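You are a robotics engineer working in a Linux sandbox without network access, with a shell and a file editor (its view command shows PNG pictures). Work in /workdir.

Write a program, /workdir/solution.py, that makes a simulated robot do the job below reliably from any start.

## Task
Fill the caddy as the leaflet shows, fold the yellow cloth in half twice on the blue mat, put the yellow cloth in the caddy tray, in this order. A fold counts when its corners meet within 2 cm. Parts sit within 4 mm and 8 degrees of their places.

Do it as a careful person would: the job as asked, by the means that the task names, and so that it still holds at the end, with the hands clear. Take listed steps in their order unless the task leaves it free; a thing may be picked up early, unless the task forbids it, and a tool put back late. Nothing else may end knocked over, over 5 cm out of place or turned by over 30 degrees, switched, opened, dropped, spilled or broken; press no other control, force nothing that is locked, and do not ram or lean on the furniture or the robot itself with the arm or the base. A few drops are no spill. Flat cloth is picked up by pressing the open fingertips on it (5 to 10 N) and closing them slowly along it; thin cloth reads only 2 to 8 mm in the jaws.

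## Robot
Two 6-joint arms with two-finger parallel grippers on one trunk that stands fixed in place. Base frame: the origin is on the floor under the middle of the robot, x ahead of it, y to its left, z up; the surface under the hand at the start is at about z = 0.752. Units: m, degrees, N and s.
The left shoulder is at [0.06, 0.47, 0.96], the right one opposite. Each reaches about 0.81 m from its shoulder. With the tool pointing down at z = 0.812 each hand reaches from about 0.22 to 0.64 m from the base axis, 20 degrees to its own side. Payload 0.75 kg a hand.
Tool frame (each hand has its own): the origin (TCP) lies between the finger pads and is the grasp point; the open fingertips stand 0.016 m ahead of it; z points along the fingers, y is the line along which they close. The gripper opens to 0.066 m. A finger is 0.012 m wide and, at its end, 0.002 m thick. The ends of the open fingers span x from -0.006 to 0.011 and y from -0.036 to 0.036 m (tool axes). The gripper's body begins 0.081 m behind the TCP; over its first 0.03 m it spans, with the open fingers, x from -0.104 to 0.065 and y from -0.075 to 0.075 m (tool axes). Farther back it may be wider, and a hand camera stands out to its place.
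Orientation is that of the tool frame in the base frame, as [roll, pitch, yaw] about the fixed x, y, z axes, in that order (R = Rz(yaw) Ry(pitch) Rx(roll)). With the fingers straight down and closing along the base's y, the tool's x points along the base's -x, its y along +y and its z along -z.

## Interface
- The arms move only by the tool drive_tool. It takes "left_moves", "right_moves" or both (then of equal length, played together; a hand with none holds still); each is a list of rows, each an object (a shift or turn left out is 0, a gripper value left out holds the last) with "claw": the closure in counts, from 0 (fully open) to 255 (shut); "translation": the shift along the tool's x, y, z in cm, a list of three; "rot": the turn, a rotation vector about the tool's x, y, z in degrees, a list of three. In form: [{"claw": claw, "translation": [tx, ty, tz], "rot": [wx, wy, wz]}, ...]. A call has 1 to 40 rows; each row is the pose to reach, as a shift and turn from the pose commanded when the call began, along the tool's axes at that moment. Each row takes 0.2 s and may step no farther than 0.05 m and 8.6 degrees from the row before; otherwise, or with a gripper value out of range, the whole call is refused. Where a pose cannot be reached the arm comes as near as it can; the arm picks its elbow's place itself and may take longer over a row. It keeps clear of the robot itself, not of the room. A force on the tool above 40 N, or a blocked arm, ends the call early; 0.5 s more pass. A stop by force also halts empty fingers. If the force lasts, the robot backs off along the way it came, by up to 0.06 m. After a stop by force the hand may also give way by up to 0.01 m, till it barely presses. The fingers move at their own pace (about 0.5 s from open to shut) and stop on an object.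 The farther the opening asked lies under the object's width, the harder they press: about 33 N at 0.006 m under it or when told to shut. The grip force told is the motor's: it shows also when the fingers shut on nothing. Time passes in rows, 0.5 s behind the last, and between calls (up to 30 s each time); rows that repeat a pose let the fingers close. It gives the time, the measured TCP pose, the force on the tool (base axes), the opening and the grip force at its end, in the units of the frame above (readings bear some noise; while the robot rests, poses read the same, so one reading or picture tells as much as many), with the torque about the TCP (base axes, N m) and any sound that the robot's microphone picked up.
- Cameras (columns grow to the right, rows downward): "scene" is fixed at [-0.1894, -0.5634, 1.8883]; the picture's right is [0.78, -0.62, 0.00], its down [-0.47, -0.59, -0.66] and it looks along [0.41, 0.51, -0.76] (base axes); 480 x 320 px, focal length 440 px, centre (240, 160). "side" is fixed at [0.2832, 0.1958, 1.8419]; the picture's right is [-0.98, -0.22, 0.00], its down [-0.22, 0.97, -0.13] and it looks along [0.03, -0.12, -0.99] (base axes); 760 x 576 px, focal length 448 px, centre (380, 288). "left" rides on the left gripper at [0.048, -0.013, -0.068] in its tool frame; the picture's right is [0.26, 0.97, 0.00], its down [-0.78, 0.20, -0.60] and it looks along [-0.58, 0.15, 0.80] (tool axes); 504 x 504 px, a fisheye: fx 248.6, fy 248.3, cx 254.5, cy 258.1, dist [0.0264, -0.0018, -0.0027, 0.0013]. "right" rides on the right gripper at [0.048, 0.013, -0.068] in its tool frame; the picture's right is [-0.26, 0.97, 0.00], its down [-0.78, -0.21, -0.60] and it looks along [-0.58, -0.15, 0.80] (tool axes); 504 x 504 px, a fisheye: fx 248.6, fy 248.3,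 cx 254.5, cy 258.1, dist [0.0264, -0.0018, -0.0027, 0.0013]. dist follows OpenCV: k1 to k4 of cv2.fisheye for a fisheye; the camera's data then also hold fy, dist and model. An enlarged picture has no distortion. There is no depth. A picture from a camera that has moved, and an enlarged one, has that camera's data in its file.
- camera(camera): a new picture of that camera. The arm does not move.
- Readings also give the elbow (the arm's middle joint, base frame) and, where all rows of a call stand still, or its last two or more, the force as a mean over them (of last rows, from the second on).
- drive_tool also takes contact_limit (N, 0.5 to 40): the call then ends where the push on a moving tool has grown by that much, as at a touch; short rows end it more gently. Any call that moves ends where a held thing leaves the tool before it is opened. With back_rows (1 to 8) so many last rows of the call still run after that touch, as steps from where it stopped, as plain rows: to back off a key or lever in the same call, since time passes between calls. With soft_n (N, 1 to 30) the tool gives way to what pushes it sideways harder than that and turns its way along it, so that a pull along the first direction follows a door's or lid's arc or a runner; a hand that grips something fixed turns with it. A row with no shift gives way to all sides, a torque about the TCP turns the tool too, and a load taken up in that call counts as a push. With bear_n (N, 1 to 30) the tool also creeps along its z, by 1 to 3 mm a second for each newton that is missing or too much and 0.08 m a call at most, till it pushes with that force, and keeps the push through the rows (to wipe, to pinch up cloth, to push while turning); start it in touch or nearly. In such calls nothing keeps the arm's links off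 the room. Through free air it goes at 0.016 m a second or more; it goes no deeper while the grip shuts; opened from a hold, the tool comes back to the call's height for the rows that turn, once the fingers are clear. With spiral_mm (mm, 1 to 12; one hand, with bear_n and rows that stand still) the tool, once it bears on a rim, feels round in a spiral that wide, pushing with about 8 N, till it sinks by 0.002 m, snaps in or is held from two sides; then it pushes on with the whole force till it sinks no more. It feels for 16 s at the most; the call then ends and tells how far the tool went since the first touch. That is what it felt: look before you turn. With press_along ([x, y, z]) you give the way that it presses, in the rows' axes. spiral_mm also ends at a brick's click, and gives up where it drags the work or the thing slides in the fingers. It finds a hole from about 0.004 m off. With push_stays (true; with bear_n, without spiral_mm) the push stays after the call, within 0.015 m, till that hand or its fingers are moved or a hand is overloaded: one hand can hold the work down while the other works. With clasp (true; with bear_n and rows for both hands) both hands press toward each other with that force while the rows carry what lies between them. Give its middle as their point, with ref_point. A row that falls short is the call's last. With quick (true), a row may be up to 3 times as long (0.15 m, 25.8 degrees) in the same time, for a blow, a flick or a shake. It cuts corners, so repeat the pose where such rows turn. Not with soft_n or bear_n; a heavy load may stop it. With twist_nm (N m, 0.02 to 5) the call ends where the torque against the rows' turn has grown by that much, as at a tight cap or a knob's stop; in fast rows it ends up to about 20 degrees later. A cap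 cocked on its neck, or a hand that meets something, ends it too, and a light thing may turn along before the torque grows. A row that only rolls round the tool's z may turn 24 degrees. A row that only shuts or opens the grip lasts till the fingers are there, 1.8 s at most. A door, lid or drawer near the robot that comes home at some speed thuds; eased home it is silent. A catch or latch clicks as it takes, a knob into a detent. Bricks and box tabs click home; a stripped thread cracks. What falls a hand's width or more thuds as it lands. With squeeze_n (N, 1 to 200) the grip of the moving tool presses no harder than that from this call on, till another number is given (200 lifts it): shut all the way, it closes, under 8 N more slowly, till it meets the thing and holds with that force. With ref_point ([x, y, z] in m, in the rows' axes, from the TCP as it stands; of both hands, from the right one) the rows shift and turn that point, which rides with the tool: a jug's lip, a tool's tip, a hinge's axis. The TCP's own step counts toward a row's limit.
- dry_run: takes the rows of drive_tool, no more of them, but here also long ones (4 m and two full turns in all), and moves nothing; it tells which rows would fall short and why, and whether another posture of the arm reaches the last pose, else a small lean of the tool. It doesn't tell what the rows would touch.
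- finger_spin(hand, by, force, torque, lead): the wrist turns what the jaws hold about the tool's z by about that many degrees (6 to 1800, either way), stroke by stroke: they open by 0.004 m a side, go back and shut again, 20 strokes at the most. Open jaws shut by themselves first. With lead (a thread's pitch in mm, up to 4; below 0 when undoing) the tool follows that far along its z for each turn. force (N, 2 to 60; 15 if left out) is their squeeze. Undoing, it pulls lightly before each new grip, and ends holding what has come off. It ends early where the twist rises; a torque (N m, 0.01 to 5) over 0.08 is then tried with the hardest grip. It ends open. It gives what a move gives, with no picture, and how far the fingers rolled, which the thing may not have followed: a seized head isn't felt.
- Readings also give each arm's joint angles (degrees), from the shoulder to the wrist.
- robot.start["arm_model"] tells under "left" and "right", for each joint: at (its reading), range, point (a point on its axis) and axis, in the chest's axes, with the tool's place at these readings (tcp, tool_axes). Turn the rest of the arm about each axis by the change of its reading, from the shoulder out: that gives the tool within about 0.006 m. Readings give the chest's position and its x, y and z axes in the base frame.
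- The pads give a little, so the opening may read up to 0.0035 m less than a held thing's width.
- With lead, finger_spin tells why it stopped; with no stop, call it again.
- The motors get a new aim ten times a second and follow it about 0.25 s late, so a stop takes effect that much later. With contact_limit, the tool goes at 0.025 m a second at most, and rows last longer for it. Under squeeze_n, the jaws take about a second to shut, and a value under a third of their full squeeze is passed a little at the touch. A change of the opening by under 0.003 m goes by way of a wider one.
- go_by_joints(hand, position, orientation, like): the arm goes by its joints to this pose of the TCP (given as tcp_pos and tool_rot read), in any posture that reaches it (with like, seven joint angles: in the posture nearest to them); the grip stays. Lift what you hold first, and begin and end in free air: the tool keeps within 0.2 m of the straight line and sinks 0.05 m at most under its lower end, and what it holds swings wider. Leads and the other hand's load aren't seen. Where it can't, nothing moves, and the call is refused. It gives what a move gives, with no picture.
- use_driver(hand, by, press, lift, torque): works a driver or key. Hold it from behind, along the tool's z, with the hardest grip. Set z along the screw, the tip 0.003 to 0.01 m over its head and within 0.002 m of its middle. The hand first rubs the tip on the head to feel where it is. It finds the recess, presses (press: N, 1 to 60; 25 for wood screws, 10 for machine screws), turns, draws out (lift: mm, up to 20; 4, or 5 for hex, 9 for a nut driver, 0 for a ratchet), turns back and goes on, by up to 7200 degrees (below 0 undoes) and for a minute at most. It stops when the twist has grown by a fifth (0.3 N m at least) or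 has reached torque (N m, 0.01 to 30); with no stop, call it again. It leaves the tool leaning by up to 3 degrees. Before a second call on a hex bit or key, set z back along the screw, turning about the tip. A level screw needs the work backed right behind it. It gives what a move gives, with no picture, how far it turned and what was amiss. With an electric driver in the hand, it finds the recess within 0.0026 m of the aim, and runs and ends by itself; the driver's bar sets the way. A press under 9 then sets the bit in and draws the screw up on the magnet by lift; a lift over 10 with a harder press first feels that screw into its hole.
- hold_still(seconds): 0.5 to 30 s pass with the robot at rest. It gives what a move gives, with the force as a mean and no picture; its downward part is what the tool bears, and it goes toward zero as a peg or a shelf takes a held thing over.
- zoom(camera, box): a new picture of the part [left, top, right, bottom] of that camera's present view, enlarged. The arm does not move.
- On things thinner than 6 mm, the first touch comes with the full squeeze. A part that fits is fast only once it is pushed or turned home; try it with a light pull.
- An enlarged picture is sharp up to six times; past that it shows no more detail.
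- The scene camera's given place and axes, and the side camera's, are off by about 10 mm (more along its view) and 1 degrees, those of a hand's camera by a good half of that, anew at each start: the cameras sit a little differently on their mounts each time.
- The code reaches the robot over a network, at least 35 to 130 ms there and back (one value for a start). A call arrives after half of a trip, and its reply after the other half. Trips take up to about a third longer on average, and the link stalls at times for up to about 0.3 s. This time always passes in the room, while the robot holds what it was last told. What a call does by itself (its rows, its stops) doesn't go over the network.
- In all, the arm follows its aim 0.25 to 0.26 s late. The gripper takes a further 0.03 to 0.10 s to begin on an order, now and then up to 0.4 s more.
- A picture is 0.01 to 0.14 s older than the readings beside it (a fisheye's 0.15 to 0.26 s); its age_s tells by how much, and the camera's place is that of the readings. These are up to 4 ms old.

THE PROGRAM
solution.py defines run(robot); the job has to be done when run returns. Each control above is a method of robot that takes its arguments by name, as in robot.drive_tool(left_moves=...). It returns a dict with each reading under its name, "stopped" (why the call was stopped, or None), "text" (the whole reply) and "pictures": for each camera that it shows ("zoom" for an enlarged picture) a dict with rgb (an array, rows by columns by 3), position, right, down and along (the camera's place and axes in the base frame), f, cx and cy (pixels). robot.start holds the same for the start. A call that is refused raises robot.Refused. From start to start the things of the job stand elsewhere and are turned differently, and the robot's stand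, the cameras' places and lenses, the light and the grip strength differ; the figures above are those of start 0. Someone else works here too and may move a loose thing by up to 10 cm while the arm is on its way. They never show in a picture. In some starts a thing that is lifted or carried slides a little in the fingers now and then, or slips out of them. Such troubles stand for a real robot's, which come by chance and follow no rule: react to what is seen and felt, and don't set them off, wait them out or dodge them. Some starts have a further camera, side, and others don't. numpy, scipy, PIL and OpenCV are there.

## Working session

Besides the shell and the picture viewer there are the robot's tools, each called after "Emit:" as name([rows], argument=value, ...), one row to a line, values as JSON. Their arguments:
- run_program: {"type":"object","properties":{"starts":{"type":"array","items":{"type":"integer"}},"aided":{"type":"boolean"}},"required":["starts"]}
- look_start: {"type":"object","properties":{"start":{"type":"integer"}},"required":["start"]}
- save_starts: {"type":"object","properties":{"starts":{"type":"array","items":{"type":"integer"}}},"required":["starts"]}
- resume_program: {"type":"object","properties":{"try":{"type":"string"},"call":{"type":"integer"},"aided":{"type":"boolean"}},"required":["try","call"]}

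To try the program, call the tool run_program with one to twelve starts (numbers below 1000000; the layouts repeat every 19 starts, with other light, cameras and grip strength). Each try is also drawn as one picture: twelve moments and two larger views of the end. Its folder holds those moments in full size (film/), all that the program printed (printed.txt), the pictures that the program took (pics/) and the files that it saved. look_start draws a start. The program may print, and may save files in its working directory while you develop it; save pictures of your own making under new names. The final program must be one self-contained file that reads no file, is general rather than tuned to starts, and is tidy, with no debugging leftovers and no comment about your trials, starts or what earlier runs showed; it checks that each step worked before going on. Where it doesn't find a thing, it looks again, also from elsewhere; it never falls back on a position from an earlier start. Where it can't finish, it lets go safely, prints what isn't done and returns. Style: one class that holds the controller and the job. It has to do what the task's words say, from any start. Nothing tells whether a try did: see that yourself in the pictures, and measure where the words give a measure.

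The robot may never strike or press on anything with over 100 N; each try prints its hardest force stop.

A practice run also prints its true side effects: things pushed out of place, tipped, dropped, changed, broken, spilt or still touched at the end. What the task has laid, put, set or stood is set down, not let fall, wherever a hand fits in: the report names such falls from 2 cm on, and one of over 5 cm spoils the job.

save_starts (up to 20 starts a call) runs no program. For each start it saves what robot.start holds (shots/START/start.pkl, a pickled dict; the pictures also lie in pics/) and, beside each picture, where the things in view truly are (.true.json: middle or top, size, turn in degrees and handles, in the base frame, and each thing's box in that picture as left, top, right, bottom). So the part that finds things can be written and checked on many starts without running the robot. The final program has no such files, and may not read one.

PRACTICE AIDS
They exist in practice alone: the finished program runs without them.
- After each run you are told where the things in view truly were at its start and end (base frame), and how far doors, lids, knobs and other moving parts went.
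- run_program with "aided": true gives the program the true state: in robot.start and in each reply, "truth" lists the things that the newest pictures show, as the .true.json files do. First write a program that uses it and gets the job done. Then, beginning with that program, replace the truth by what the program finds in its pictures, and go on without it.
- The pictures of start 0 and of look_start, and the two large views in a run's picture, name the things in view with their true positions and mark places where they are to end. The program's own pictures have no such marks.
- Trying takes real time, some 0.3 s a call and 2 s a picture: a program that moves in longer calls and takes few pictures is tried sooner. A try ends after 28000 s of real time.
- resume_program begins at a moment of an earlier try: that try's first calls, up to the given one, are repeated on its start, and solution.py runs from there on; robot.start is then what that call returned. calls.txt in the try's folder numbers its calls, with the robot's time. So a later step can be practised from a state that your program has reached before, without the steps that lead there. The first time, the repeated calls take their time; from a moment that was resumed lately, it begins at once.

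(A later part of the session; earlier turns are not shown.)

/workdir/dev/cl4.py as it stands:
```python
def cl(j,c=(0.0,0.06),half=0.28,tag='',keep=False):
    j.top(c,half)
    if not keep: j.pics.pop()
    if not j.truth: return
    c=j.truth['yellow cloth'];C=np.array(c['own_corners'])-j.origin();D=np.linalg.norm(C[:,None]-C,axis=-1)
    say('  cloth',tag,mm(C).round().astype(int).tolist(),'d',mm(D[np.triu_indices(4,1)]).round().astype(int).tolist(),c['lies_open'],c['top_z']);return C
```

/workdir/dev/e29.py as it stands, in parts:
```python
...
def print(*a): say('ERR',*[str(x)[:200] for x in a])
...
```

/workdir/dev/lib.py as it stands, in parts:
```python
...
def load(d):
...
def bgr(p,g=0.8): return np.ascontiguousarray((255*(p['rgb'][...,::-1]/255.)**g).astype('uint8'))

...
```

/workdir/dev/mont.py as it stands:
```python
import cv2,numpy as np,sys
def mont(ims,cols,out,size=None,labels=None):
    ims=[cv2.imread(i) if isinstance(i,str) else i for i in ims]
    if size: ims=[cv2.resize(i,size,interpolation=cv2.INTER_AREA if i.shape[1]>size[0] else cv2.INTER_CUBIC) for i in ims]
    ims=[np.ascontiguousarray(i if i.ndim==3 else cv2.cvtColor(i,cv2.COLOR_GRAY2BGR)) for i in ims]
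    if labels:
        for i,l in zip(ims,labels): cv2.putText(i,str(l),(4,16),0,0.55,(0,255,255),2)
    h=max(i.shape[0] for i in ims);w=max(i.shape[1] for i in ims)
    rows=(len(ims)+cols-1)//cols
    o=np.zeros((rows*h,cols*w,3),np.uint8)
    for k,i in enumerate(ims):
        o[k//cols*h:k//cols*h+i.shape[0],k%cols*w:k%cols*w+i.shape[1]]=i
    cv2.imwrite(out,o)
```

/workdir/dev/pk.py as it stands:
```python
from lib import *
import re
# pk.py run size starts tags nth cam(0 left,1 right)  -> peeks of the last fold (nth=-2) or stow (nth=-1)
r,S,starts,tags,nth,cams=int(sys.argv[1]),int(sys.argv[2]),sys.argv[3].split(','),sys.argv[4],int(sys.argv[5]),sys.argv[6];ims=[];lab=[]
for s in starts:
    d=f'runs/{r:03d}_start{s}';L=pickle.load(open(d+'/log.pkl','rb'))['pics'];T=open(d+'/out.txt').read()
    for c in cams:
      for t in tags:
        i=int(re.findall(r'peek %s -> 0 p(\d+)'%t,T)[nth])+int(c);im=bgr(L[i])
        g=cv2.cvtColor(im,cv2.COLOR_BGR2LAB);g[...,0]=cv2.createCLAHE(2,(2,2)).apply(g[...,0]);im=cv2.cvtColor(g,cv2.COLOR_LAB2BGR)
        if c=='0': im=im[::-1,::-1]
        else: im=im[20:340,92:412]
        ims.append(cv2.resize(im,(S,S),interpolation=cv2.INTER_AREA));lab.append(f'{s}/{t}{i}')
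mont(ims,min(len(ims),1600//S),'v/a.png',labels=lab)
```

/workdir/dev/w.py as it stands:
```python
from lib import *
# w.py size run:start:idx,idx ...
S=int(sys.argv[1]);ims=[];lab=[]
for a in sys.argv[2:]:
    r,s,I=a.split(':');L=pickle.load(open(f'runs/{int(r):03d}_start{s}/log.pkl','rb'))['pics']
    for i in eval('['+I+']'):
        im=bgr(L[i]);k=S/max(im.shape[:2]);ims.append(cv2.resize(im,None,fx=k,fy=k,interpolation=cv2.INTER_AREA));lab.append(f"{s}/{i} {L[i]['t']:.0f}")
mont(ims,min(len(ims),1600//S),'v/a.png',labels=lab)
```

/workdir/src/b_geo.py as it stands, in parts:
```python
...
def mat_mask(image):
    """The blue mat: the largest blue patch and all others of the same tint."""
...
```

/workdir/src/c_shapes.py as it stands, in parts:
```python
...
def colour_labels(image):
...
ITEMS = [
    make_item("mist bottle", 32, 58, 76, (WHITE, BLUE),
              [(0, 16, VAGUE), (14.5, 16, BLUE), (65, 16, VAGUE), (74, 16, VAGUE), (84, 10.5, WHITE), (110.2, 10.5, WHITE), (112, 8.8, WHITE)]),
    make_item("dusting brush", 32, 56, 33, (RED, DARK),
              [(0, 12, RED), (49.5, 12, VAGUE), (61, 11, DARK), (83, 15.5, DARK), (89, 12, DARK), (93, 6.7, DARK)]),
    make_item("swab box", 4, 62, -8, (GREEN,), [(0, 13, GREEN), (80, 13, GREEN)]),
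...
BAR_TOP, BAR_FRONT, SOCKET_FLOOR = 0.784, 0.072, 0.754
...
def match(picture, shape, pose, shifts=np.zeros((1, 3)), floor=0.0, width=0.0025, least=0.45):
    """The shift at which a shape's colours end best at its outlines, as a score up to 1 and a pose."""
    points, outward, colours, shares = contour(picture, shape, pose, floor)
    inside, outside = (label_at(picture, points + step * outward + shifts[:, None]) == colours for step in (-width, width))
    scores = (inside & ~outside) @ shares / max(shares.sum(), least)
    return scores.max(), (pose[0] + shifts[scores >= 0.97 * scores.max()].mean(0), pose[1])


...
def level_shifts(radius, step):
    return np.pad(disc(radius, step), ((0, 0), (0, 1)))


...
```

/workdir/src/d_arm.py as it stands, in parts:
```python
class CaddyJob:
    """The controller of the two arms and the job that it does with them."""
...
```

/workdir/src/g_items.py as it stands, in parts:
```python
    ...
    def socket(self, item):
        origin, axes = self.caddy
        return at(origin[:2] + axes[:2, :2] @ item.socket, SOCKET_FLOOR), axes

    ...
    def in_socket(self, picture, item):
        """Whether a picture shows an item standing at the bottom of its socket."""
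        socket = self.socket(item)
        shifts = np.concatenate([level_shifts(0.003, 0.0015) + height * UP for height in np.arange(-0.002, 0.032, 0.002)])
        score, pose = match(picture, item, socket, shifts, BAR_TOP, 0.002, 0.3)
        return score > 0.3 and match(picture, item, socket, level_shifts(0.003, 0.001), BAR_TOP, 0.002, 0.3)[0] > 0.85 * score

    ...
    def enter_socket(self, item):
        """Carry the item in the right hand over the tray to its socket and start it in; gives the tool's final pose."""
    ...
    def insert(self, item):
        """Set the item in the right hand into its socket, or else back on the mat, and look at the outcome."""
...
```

View /workdir/v/a.png

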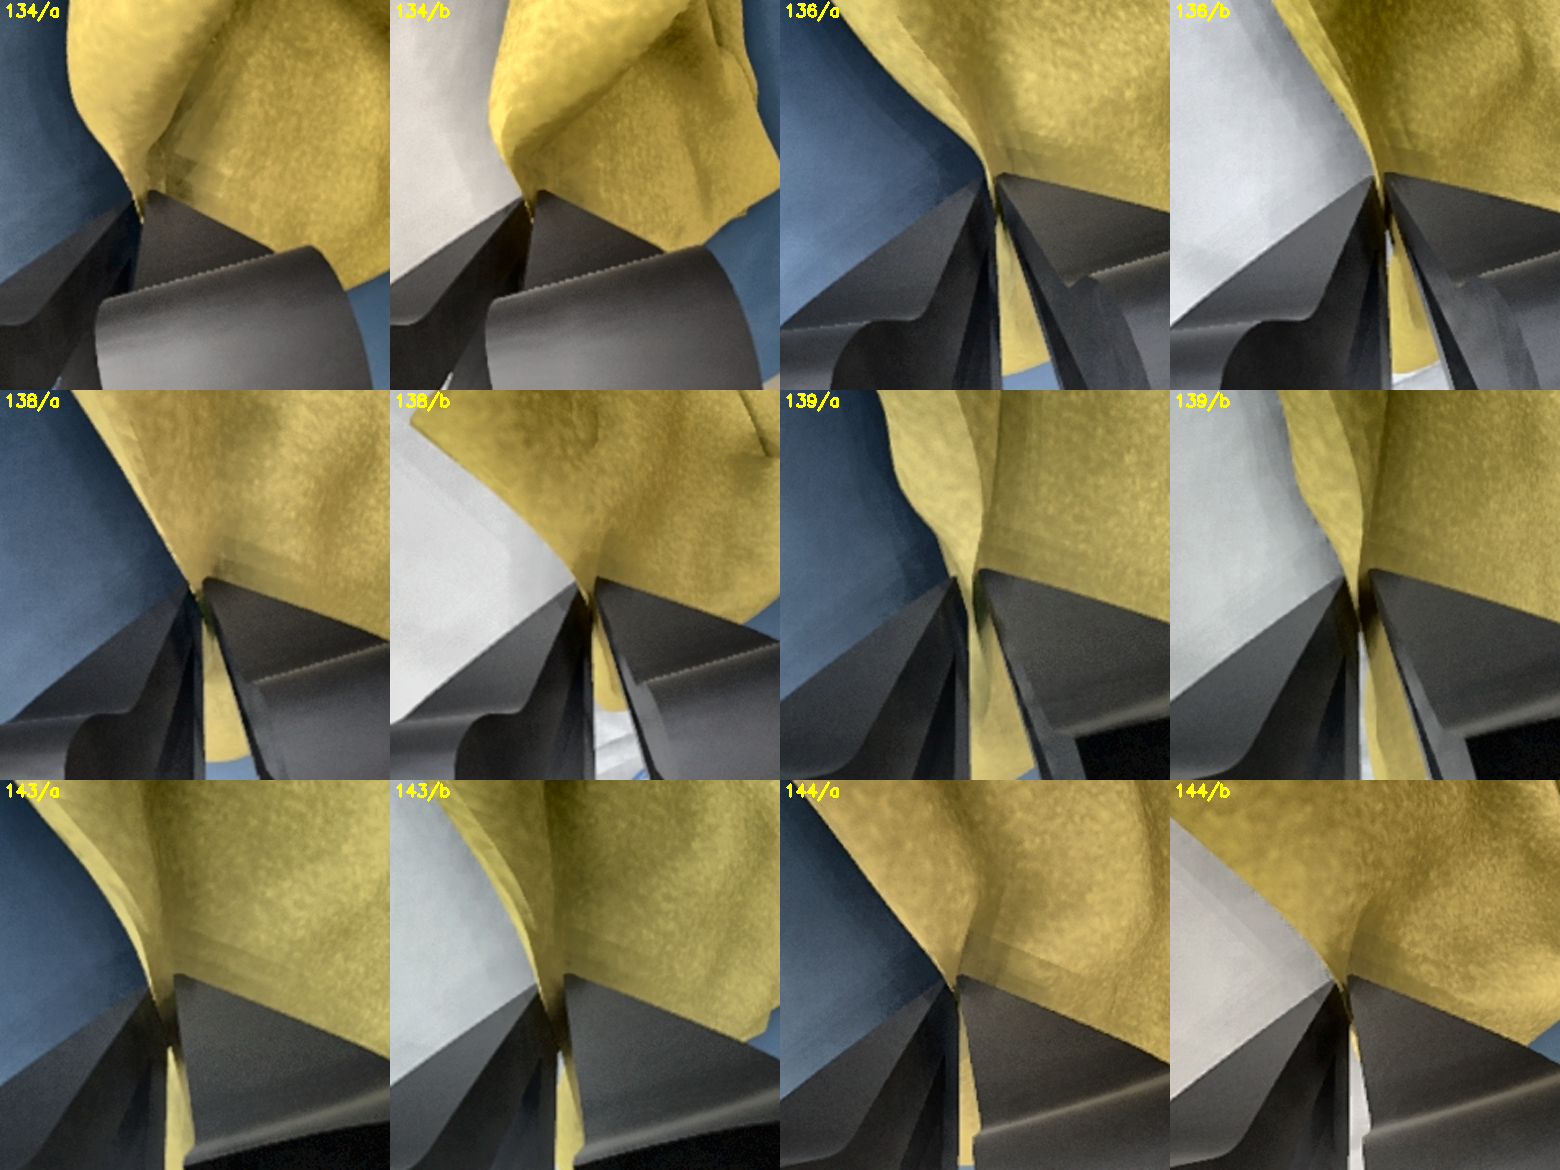

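```bash
cd /workdir
python3 dev/pk.py 39 380 137,145,139 abcd -2 0
```

```text
(no output)
```

View /workdir/v/a.png

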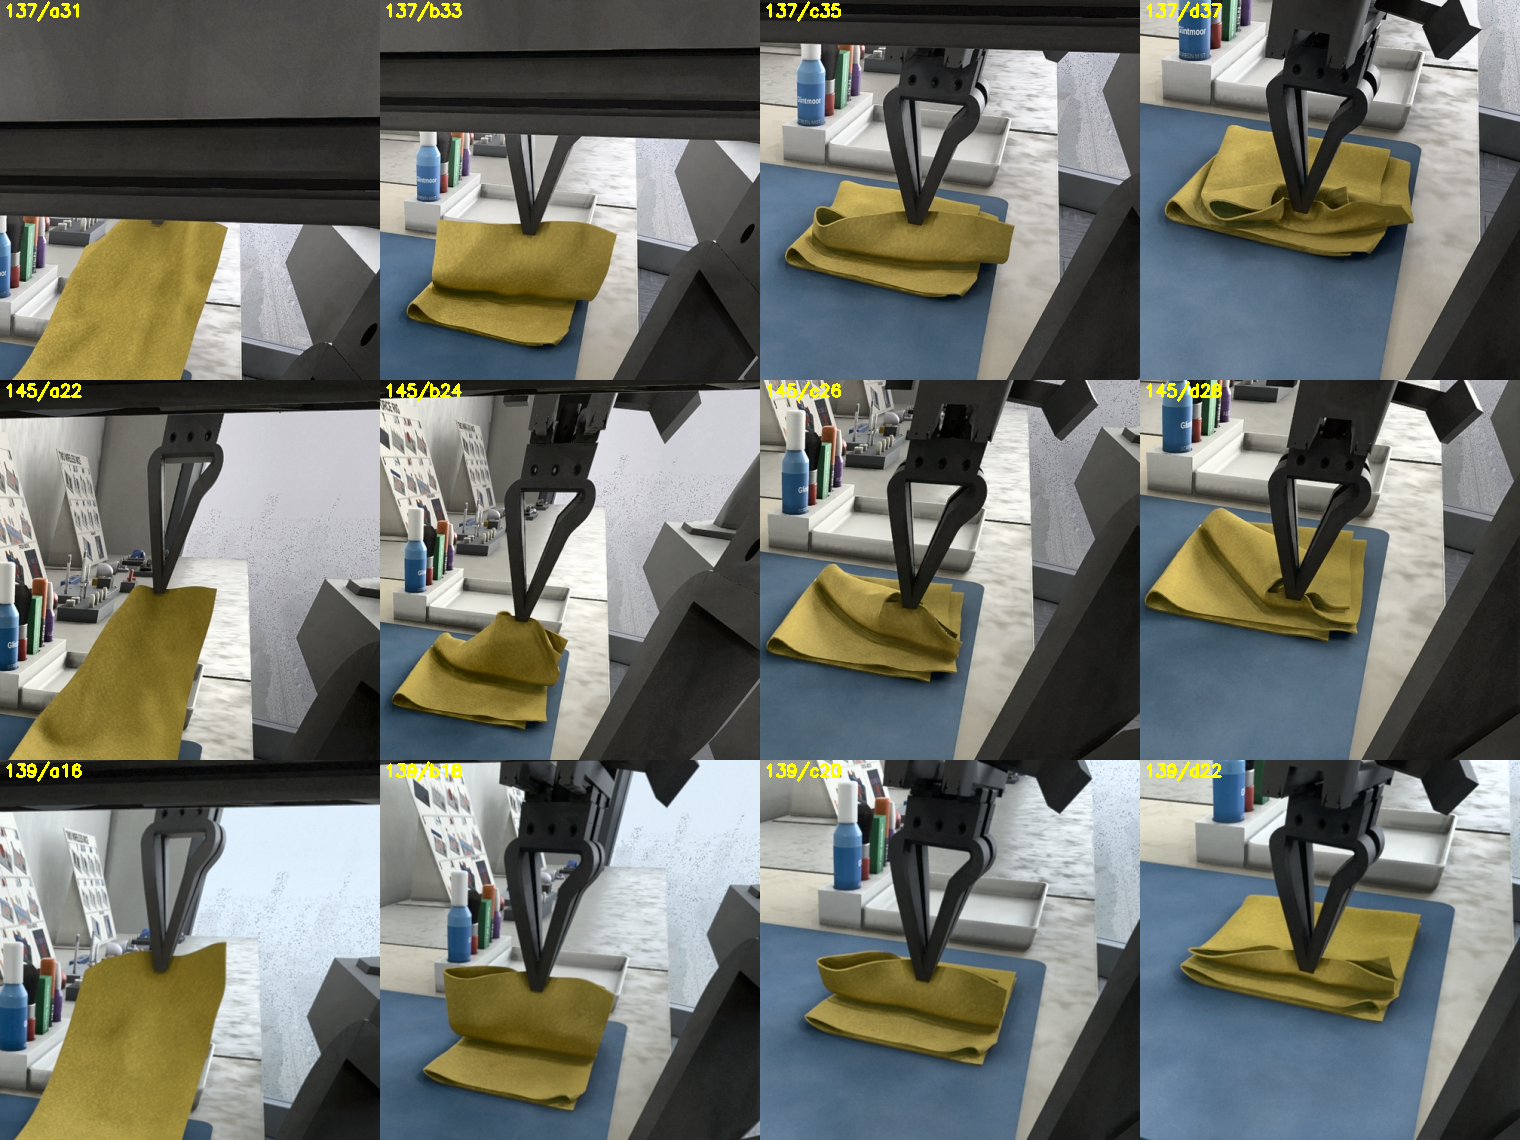

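```bash
cd /workdir && grep -v "^  cloth _\|peek" runs/039_start142/out.txt | sed -n '/fold_once -> (True/,$p' | cut -c1-170 | head -14; python3 dev/s.py 39 151,142,134 | grep -v check | sed 's/side_ends[^ ]* [^ ]* [^ ]* [^ ]*//g; s/peek0//g' | cut -c1-190; grep -n "swab" runs/039_start134/out.txt | cut -c1-200
```

```text
 613.4 fold_once -> (True, [([-145, 119], 118), ([-113, -166], 96)], 'held', [98, 114], [0.3, 0.4]) p17
  cloth fold_once [[-153, 105, 770], [-117, -166, 766], [-115, -168, 753], [-149, 121, 753]] d [273, 276, 24, 13, 289, 291] 0.5 0.77
 624.6 folded -> (True, [286.0, 143.0, 304.0, 142.0], 8.2) p18
  cloth pat [[-160, 109, 761], [-119, -170, 764], [-115, -168, 753], [-149, 122, 753]] d [282, 281, 19, 12, 294, 292] 0.51 0.768
 656.2 side_ends right -> [[-119.0, -170.0], [30.0, -152.0]] p20
 665.6 scoop right -> (True, [-59.0, -168.0], 97, 'tilt', 12, 0.0017, 33.1) p20
ERR the cloth is not where it was
  cloth put_cloth_down [[-159, -43, 760], [-68, 99, 753], [-144, -26, 757], [-120, 77, 753]] d [169, 23, 126, 146, 56, 106] 0.27 0.793
 688.3 folded -> (False, [131.0, 112.0, 187.0, 117.0], 37.1) p22
 703.4 scoop left -> (True, [-118.0, 76.0], -56, 'tilt', 1, 0.0018, 20.2) p24
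 724.8 scoop right -> (True, [-141.0, 45.0], 37, 'tilt', 17, 0.0023, 32.5) p26
ERR the hands would meet
  cloth put_cloth_down [[-143, 134, 758], [-41, 126, 753], [-120, 135, 757], [-47, 200, 751]] d [102, 23, 117, 80, 74, 98] 0.23 0.796
 759.4 scoop left -> (True, [-46.0, 13.0], 96, 'tilt', 2, 0.0025, 8.6) p29
== 151 0.03 0.06 0.012 0.8
 L18 DRAW L23 R21 s275 held[175,101] trail[96,34] x[17,-70] fl[6.5,2.6]  p6 
 L30 Rx0 R21 s214 STOP( the held thin) !the cloth slipped or caught put_cloth_down
 !the left hand was held up put_cloth_down
 L15 !the cloth slipped or caught put_cloth_down
 !the left hand was held up put_cloth_down
 L27 DRAW L31 hang273 Lx0 L24 hang282 R19 s254 L28 DRAW L49 !the cloth is not where it was RuntimeError: the cloth is not where it was RuntimeError: the left hand cannot reach [-0.13   0.166
== 142 0 0.06 0.012 0.815
 L28 DRAW L17 R19 s269 held[170,105] trail[99,69] x[-18,17] fl[5.6,1.3]  p6 
 L18 R17 s267 held[99,94] trail[96,115] x[-144,-155] fl[1.2,0.4]  p12 
 L17 R19 s266 held[98,114] trail[118,96] x[-145,-113] fl[0.3,0.4] FOLD p17  d[13,24]
 pat d[12,19,281,282,292,294]
  is not where it was put_cloth_down
 L18 R23 !the hands would meet put_cloth_down
 L25 hang181 L19 hang325 R14 s298 L17 DRAW L16 !the hands would meet put_cloth_down
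 TimeoutError
== 134 0 0.06 0.012 0.815
 L24 DRAW L20 R18 s259 held[85,81] trail[108,93] x[-141,-145] fl[9.0,0.5]  p6 
 L20 R21 s268 held[105,94] trail[96,98] x[-143,-154] fl[0.4,0.6] FOLD p11  d[9,24]
 pat d[8,16,282,284,288,290]
  _a
  _b
  _c
  _d
 fold_again d[45,65,108,112,172,215]
 L18 R19 s253 held[92,112] trail[132,132] x[-153,-126] fl[5.4,3.9]  p29 
 L25 R17 s247 held[123,134] trail[102,99] x[-138,-153] fl[5.8,0.3]  p34 
 L18 R19 s267 held[100,98] trail[132,101] x[-146,-139] fl[0.3,0.9] FOLD p39  d[13,14]
 pat d[10,18,282,282,289,290]
  _a
  _b
  _c
  _d
 fold_again d[7,15,17,21,22,36]
 pat d[4,16,16,22,22,37]
 
  _b
  _c
  _d
 stow d[4,4,4,6,7,7]
 pat d[3,3,4,4,6,7]
 end d[3,3,4,4,6,7]

31: 151.2 next_step swab box -> ('left', [-181.0, -68.0, 765.0], 'from', [-100.0, 282.0, 763.0], 'LYING') p22
32: 156.0 pick left swab box -> (False, [-116.0, 336.0, 902.0], -20, None, 0.0657) p23
33: 156.0 next_step swab box -> ('left', [-140.0, -40.0, 752.0], 'from', [-109.0, 302.0, 750.0], 'up') p23
34: 166.2 pick left swab box -> (True, [-109.0, 303.0, 811.0], -67, [-0.7, -0.0, 60.9], 0.0246) p25
35: 171.4 check_grasp left swab box -> sc 1.06 gap 24.6 foot [-2.1  0.3 62.2] tilt [-0.1 -0. ] err [ 0.6 -0.8 -2.1] T0 p26
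36: 180.5 let_go left swab box -> [-140.8, -38.8, 753.3] p26
37: 180.5 next_step swab box -> ('right', [64.0, -316.0, 754.0], 'from', [-140.0, -40.0, 752.0], 'up') p26
38: 197.5 pick right swab box -> (True, [-139.0, -35.0, 814.0], 88, [1.9, 0.0, 62.4], 0.0246) p28
39: 201.7 check_grasp right swab box -> sc 0.97 gap 24.6 foot [ 0.3 -0.2 68.7] tilt [0.9 0. ] err [ 0.4  2.5 -6.2] T2 p29
40: 204.2 check_grasp right swab box -> sc 0.91 gap 24.6 foot [ 0.8  0.2 66.9] tilt [ 0.7 -0.1] err [-0.2  2.6 -4.6] T1 p30
41: 211.9 enter_socket swab box -> True p30
42: 218.4 let_go right swab box -> [64.9, -300.5, 768.3] p30
43: 218.4 in_socket swab box -> True p31
44: 218.4 insert swab box -> (True, 0.64, [63.2, -316.2, 754.0]) p31
```

```bash
cd /workdir && python3 dev/w.py 390 "39:133:-4,-3,-2,-1"
```

```text
(no output)
```

View /workdir/v/a.png

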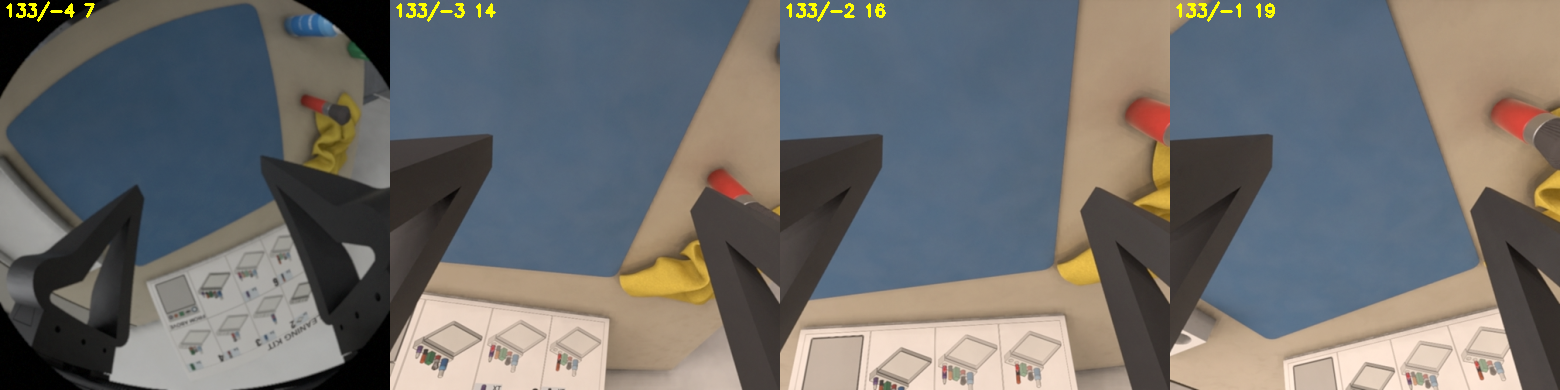

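```bash
cd /workdir && cat dev/lib.py | head -40; python3 - <<'E'
import sys;sys.path.insert(0,'dev')
from lib import *
L=pickle.load(open('runs/039_start133/log.pkl','rb'))['pics']
im=cv2.GaussianBlur(L[-1]['rgb'].astype(np.float32),(0,0),0.8);print('mat',np.median(im[mat_mask(im)],0),'finger',im[200,100],im[280,420],im[190,120],'table',im[100,420])
L=pickle.load(open('runs/039_start134/items.pkl','rb'))['pics']
mont([bgr(L[i]) for i in (29,30,31,37)],4,'v/a.png',size=(400,400)) if 0 else mont([cv2.resize(bgr(L[i]),(400,400)) for i in (29,30,31,37)],4,'v/a.png')
E
grep -n "" runs/039_start134/calls.txt | awk -F'[ :]+' '1' | sed -n '1,3p'; awk '$0 ~ / 2(0[4-9]|1[0-8])\.[0-9]/' runs/039_start134/calls.txt | cut -c1-150
```

```text
import sys,glob,pickle,os
sys.path.insert(0,'/workdir/dev')
from mont import mont
exec(''.join(open(f).read() for f in sorted(glob.glob('/workdir/src/*.py'))))
np.set_printoptions(precision=2,suppress=True,linewidth=200)
def last(s): return sorted(glob.glob(f'/workdir/runs/*_start{s}'))[-1]
def load(d):
    if isinstance(d,int): d=last(d)
    L=pickle.load(open(d+'/log.pkl','rb'))
    for p in L['pics']: p['image']=cv2.GaussianBlur(p['rgb'].astype(np.float32),(0,0),0.8)
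    for h,k in(('right',2),('left',4)):
        if not hasattr(L['arm'][h],'gain'): p=L['pics'][k];L['arm'][h].gain=MAT_COLOUR/np.median(p['image'][mat_mask(p['image'])],0)
    for p in L['pics']:
        if p['camera'] in HANDS: p['image']*=L['arm'][p['camera']].gain;p['labels']=colour_labels(p['image'])
    j=CaddyJob.__new__(CaddyJob);j.arm=L['arm'];j.to_mat=L['to_mat'];j.pics=L['pics'];j.truth=L['truth']
    return j
def bgr(p,g=0.8): return np.ascontiguousarray((255*(p['rgb'][...,::-1]/255.)**g).astype('uint8'))

NAMES=['screen mist bottle','dusting brush','swab box','lens pen','dropper bottle']
def draw(p,shape,pose,im=None,k=1,col=(0,255,255),floor=0):
    if im is None: im=cv2.resize(bgr(p),None,fx=k,fy=k,interpolation=cv2.INTER_CUBIC)
    for u in project(p,contour(p,shape,pose,floor)[0]): cv2.circle(im,tuple(np.rint(((u+.5)*k-.5)*8).astype(int)),8,col,-1,cv2.LINE_AA,3)
    return im
PAL=np.array([[128,128,128],[255,100,0],[255,255,255],[0,0,255],[0,0,0],[0,200,0],[0,140,255],[200,0,160]],np.uint8)
mat [ 67.94  88.93 111.15] finger [46.1  39.99 36.32] [50.48 45.55 43.08] [48.46 42.08 38.71] table [155.51 124.83  97.29]
1:1 3.3 s drive_tool
2:2 3.4 s camera
3:3 7.2 s drive_tool
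121 204.2 s drive_tool
122 204.3 s zoom
123 206.2 s drive_tool
124 207.4 s drive_tool
125 208.6 s drive_tool
126 209.7 s drive_tool
127 211.9 s drive_tool
128 213.9 s drive_tool
129 215.0 s drive_tool
130 216.6 s drive_tool
131 218.4 s drive_tool
132 218.4 s zoom
```

View /workdir/v/a.png

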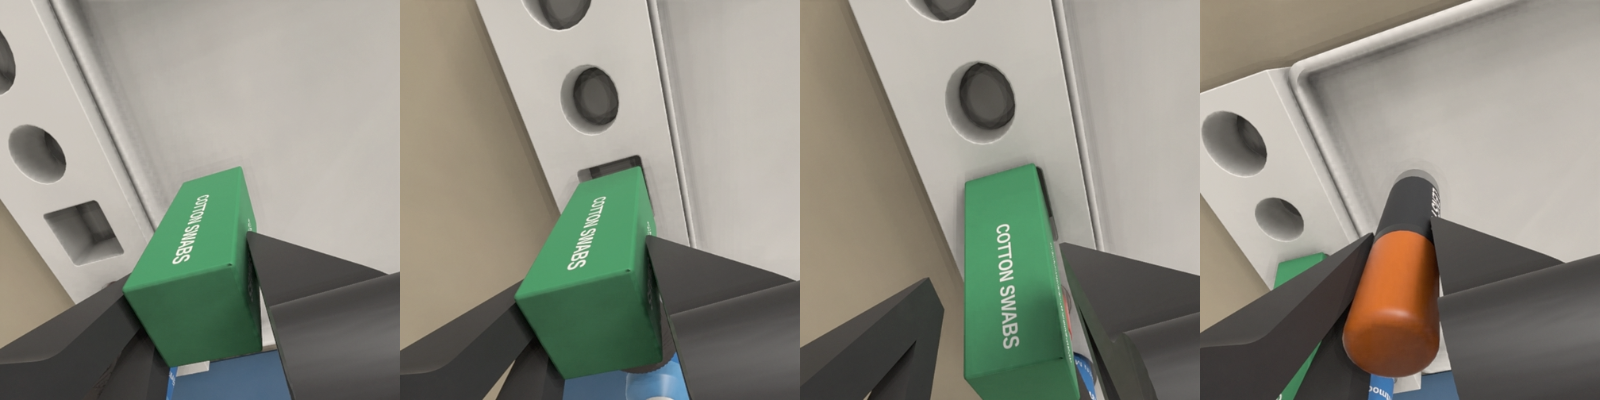

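```bash
cd /workdir && cat > dev/k1.py <<'E'
from lib import *
import re
def items(d):
    L=pickle.load(open(d+'/items.pkl','rb'));j=CaddyJob.__new__(CaddyJob);j.arm=L['arm'];j.to_mat=L['to_mat'];j.pics=L['pics']
    j.caddy=pickle.load(open(d+'/ck_filled.pkl','rb'))['caddy'];return j
def prep(j,i):
    p=j.pics[i];p['image']=cv2.GaussianBlur(p['rgb'].astype(np.float32),(0,0),0.8)*j.arm[p['camera']].gain;p['labels']=colour_labels(p['image']);return p
if __name__=='__main__':
  R={i.name:[] for i in ITEMS};E={i.name:[] for i in ITEMS}
  for d in sorted(glob.glob('runs/03[789]_*')):
    if not os.path.exists(d+'/items.pkl'): continue
    j=items(d);T=open(d+'/out.txt').read()
    for n,i in re.findall(r'in_socket (.*) -> True p(\d+)',T):
        it=[x for x in ITEMS if x.name==n][0];p=prep(j,int(i));S=j.socket(it)
        sc,pose=match(p,it,S,level_shifts(0.003,0.001),BAR_TOP,0.002,0.3);R[n].append((round(float(sc),2),d[-3:]))
    for n,v,s in re.findall(r'let_go right (.*) -> (\[.*\]) p\d+\n.*in_socket.*\n.*insert .* -> \(True, [\d.]+, (\[.*\])\)',T):
        E[n].append(np.array(eval(v))-eval(s))
  for n in R:
    print(n,len(R[n]),sorted(R[n])[:6],'med',np.median([a for a,b in R[n]]));e=np.array(E[n]);print('   foot err xy',np.sort(np.linalg.norm(e[:,:2],axis=1))[-4:],'z',np.sort(e[:,2])[[0,1,-3,-2,-1]])
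E
python3 dev/k1.py; grep -h "check_grasp right" runs/03[789]_*/out.txt | python3 -c "
import sys,re,numpy as np,collections
D=collections.defaultdict(list)
for l in sys.stdin:
    m=re.search(r'right (.*) -> .*err \[(.*)\] T(\d+)',l)
    if m: D[m[1]].append([float(x) for x in m[2].split()]+[int(m[3])])
for n,v in D.items():
    v=np.array(v);e=np.linalg.norm(v[:,:2],axis=1);print(n,len(v),'xy',np.percentile(e,[50,90,100]).round(1),'z',np.percentile(v[:,2],[0,5,50,95,100]).round(1),'T',v[:,3].max())
"; grep -c "enter_socket.*False" runs/03[789]_*/out.txt | grep -v ":0"
```

```text
mist bottle 35 [(0.71, '126'), (0.73, '114'), (0.73, '115'), (0.74, '123'), (0.74, '124'), (0.74, '139')] med 0.77
   foot err xy [1.3  1.43 1.53 1.6 ] z [-0.9 -0.8  0.6  0.6  0.8]
dusting brush 35 [(0.78, '132'), (0.79, '126'), (0.8, '114'), (0.8, '119'), (0.8, '123'), (0.8, '123')] med 0.81
   foot err xy [1.12 1.14 1.21 1.3 ] z [-1.7 -1.5  2.6  2.7  3.2]
swab box 35 [(0.48, '134'), (0.98, '123'), (0.98, '132'), (0.98, '140'), (0.98, '151'), (0.99, '142')] med 1.0
   foot err xy [ 1.5   1.57  1.6  15.79] z [-2.4 -2.1 -0.1 -0.1 14.3]
lens pen 35 [(0.66, '118'), (0.67, '126'), (0.67, '136'), (0.68, '126'), (0.7, '143'), (0.71, '118')] med 0.77
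   foot err xy [1.48 1.61 1.62 1.71] z [-2.1 -1.7  1.1  1.5  1.9]
dropper bottle 35 [(0.75, '118'), (0.75, '121'), (0.75, '132'), (0.75, '145'), (0.76, '117'), (0.76, '138')] med 0.8
   foot err xy [1.1  1.14 1.3  1.3 ] z [-1.3 -1.3  1.1  1.3  1.8]
mist bottle 72 xy [1.7 2.3 3.1] z [-1.3 -0.9 -0.   1.1  2.2] T 27.0
dusting brush 74 xy [2.1 3.  4.2] z [-2.2 -1.6  0.5  2.6  3.5] T 5.0
swab box 89 xy [2.5 3.5 4.2] z [-6.2 -3.1 -1.7 -0.6 -0.2] T 3.0
lens pen 72 xy [1.9 3.2 4. ] z [-6.7 -1.4 -0.1  1.4  2.7] T 4.0
dropper bottle 115 xy [1.9 3.2 3.8] z [-2.6 -1.4 -0.1  1.7  2.8] T 9.0
runs/037_start114/out.txt:1
runs/037_start115/out.txt:1
runs/037_start117/out.txt:2
runs/037_start118/out.txt:1
runs/037_start123/out.txt:2
runs/037_start132/out.txt:1
runs/038_start114/out.txt:1
runs/038_start115/out.txt:2
runs/038_start117/out.txt:5
runs/038_start123/out.txt:1
runs/039_start134/out.txt:2
runs/039_start136/out.txt:6
runs/039_start137/out.txt:1
runs/039_start139/out.txt:1
runs/039_start143/out.txt:1
```

```bash
cd /workdir && ls && wc -l src/*.py dev/e29.py dev/cl4.py
```

```text
__pycache__
dev
old
pics
runs
shots
solution.py
src
start0
v
   36 src/a_head.py
  188 src/b_geo.py
  301 src/c_shapes.py
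  315 src/d_arm.py
   50 src/e_setup.py
  132 src/f_cloth.py
  324 src/g_items.py
  146 src/h_spread.py
  137 src/i_fold.py
   53 dev/e29.py
    7 dev/cl4.py
 1689 total
```

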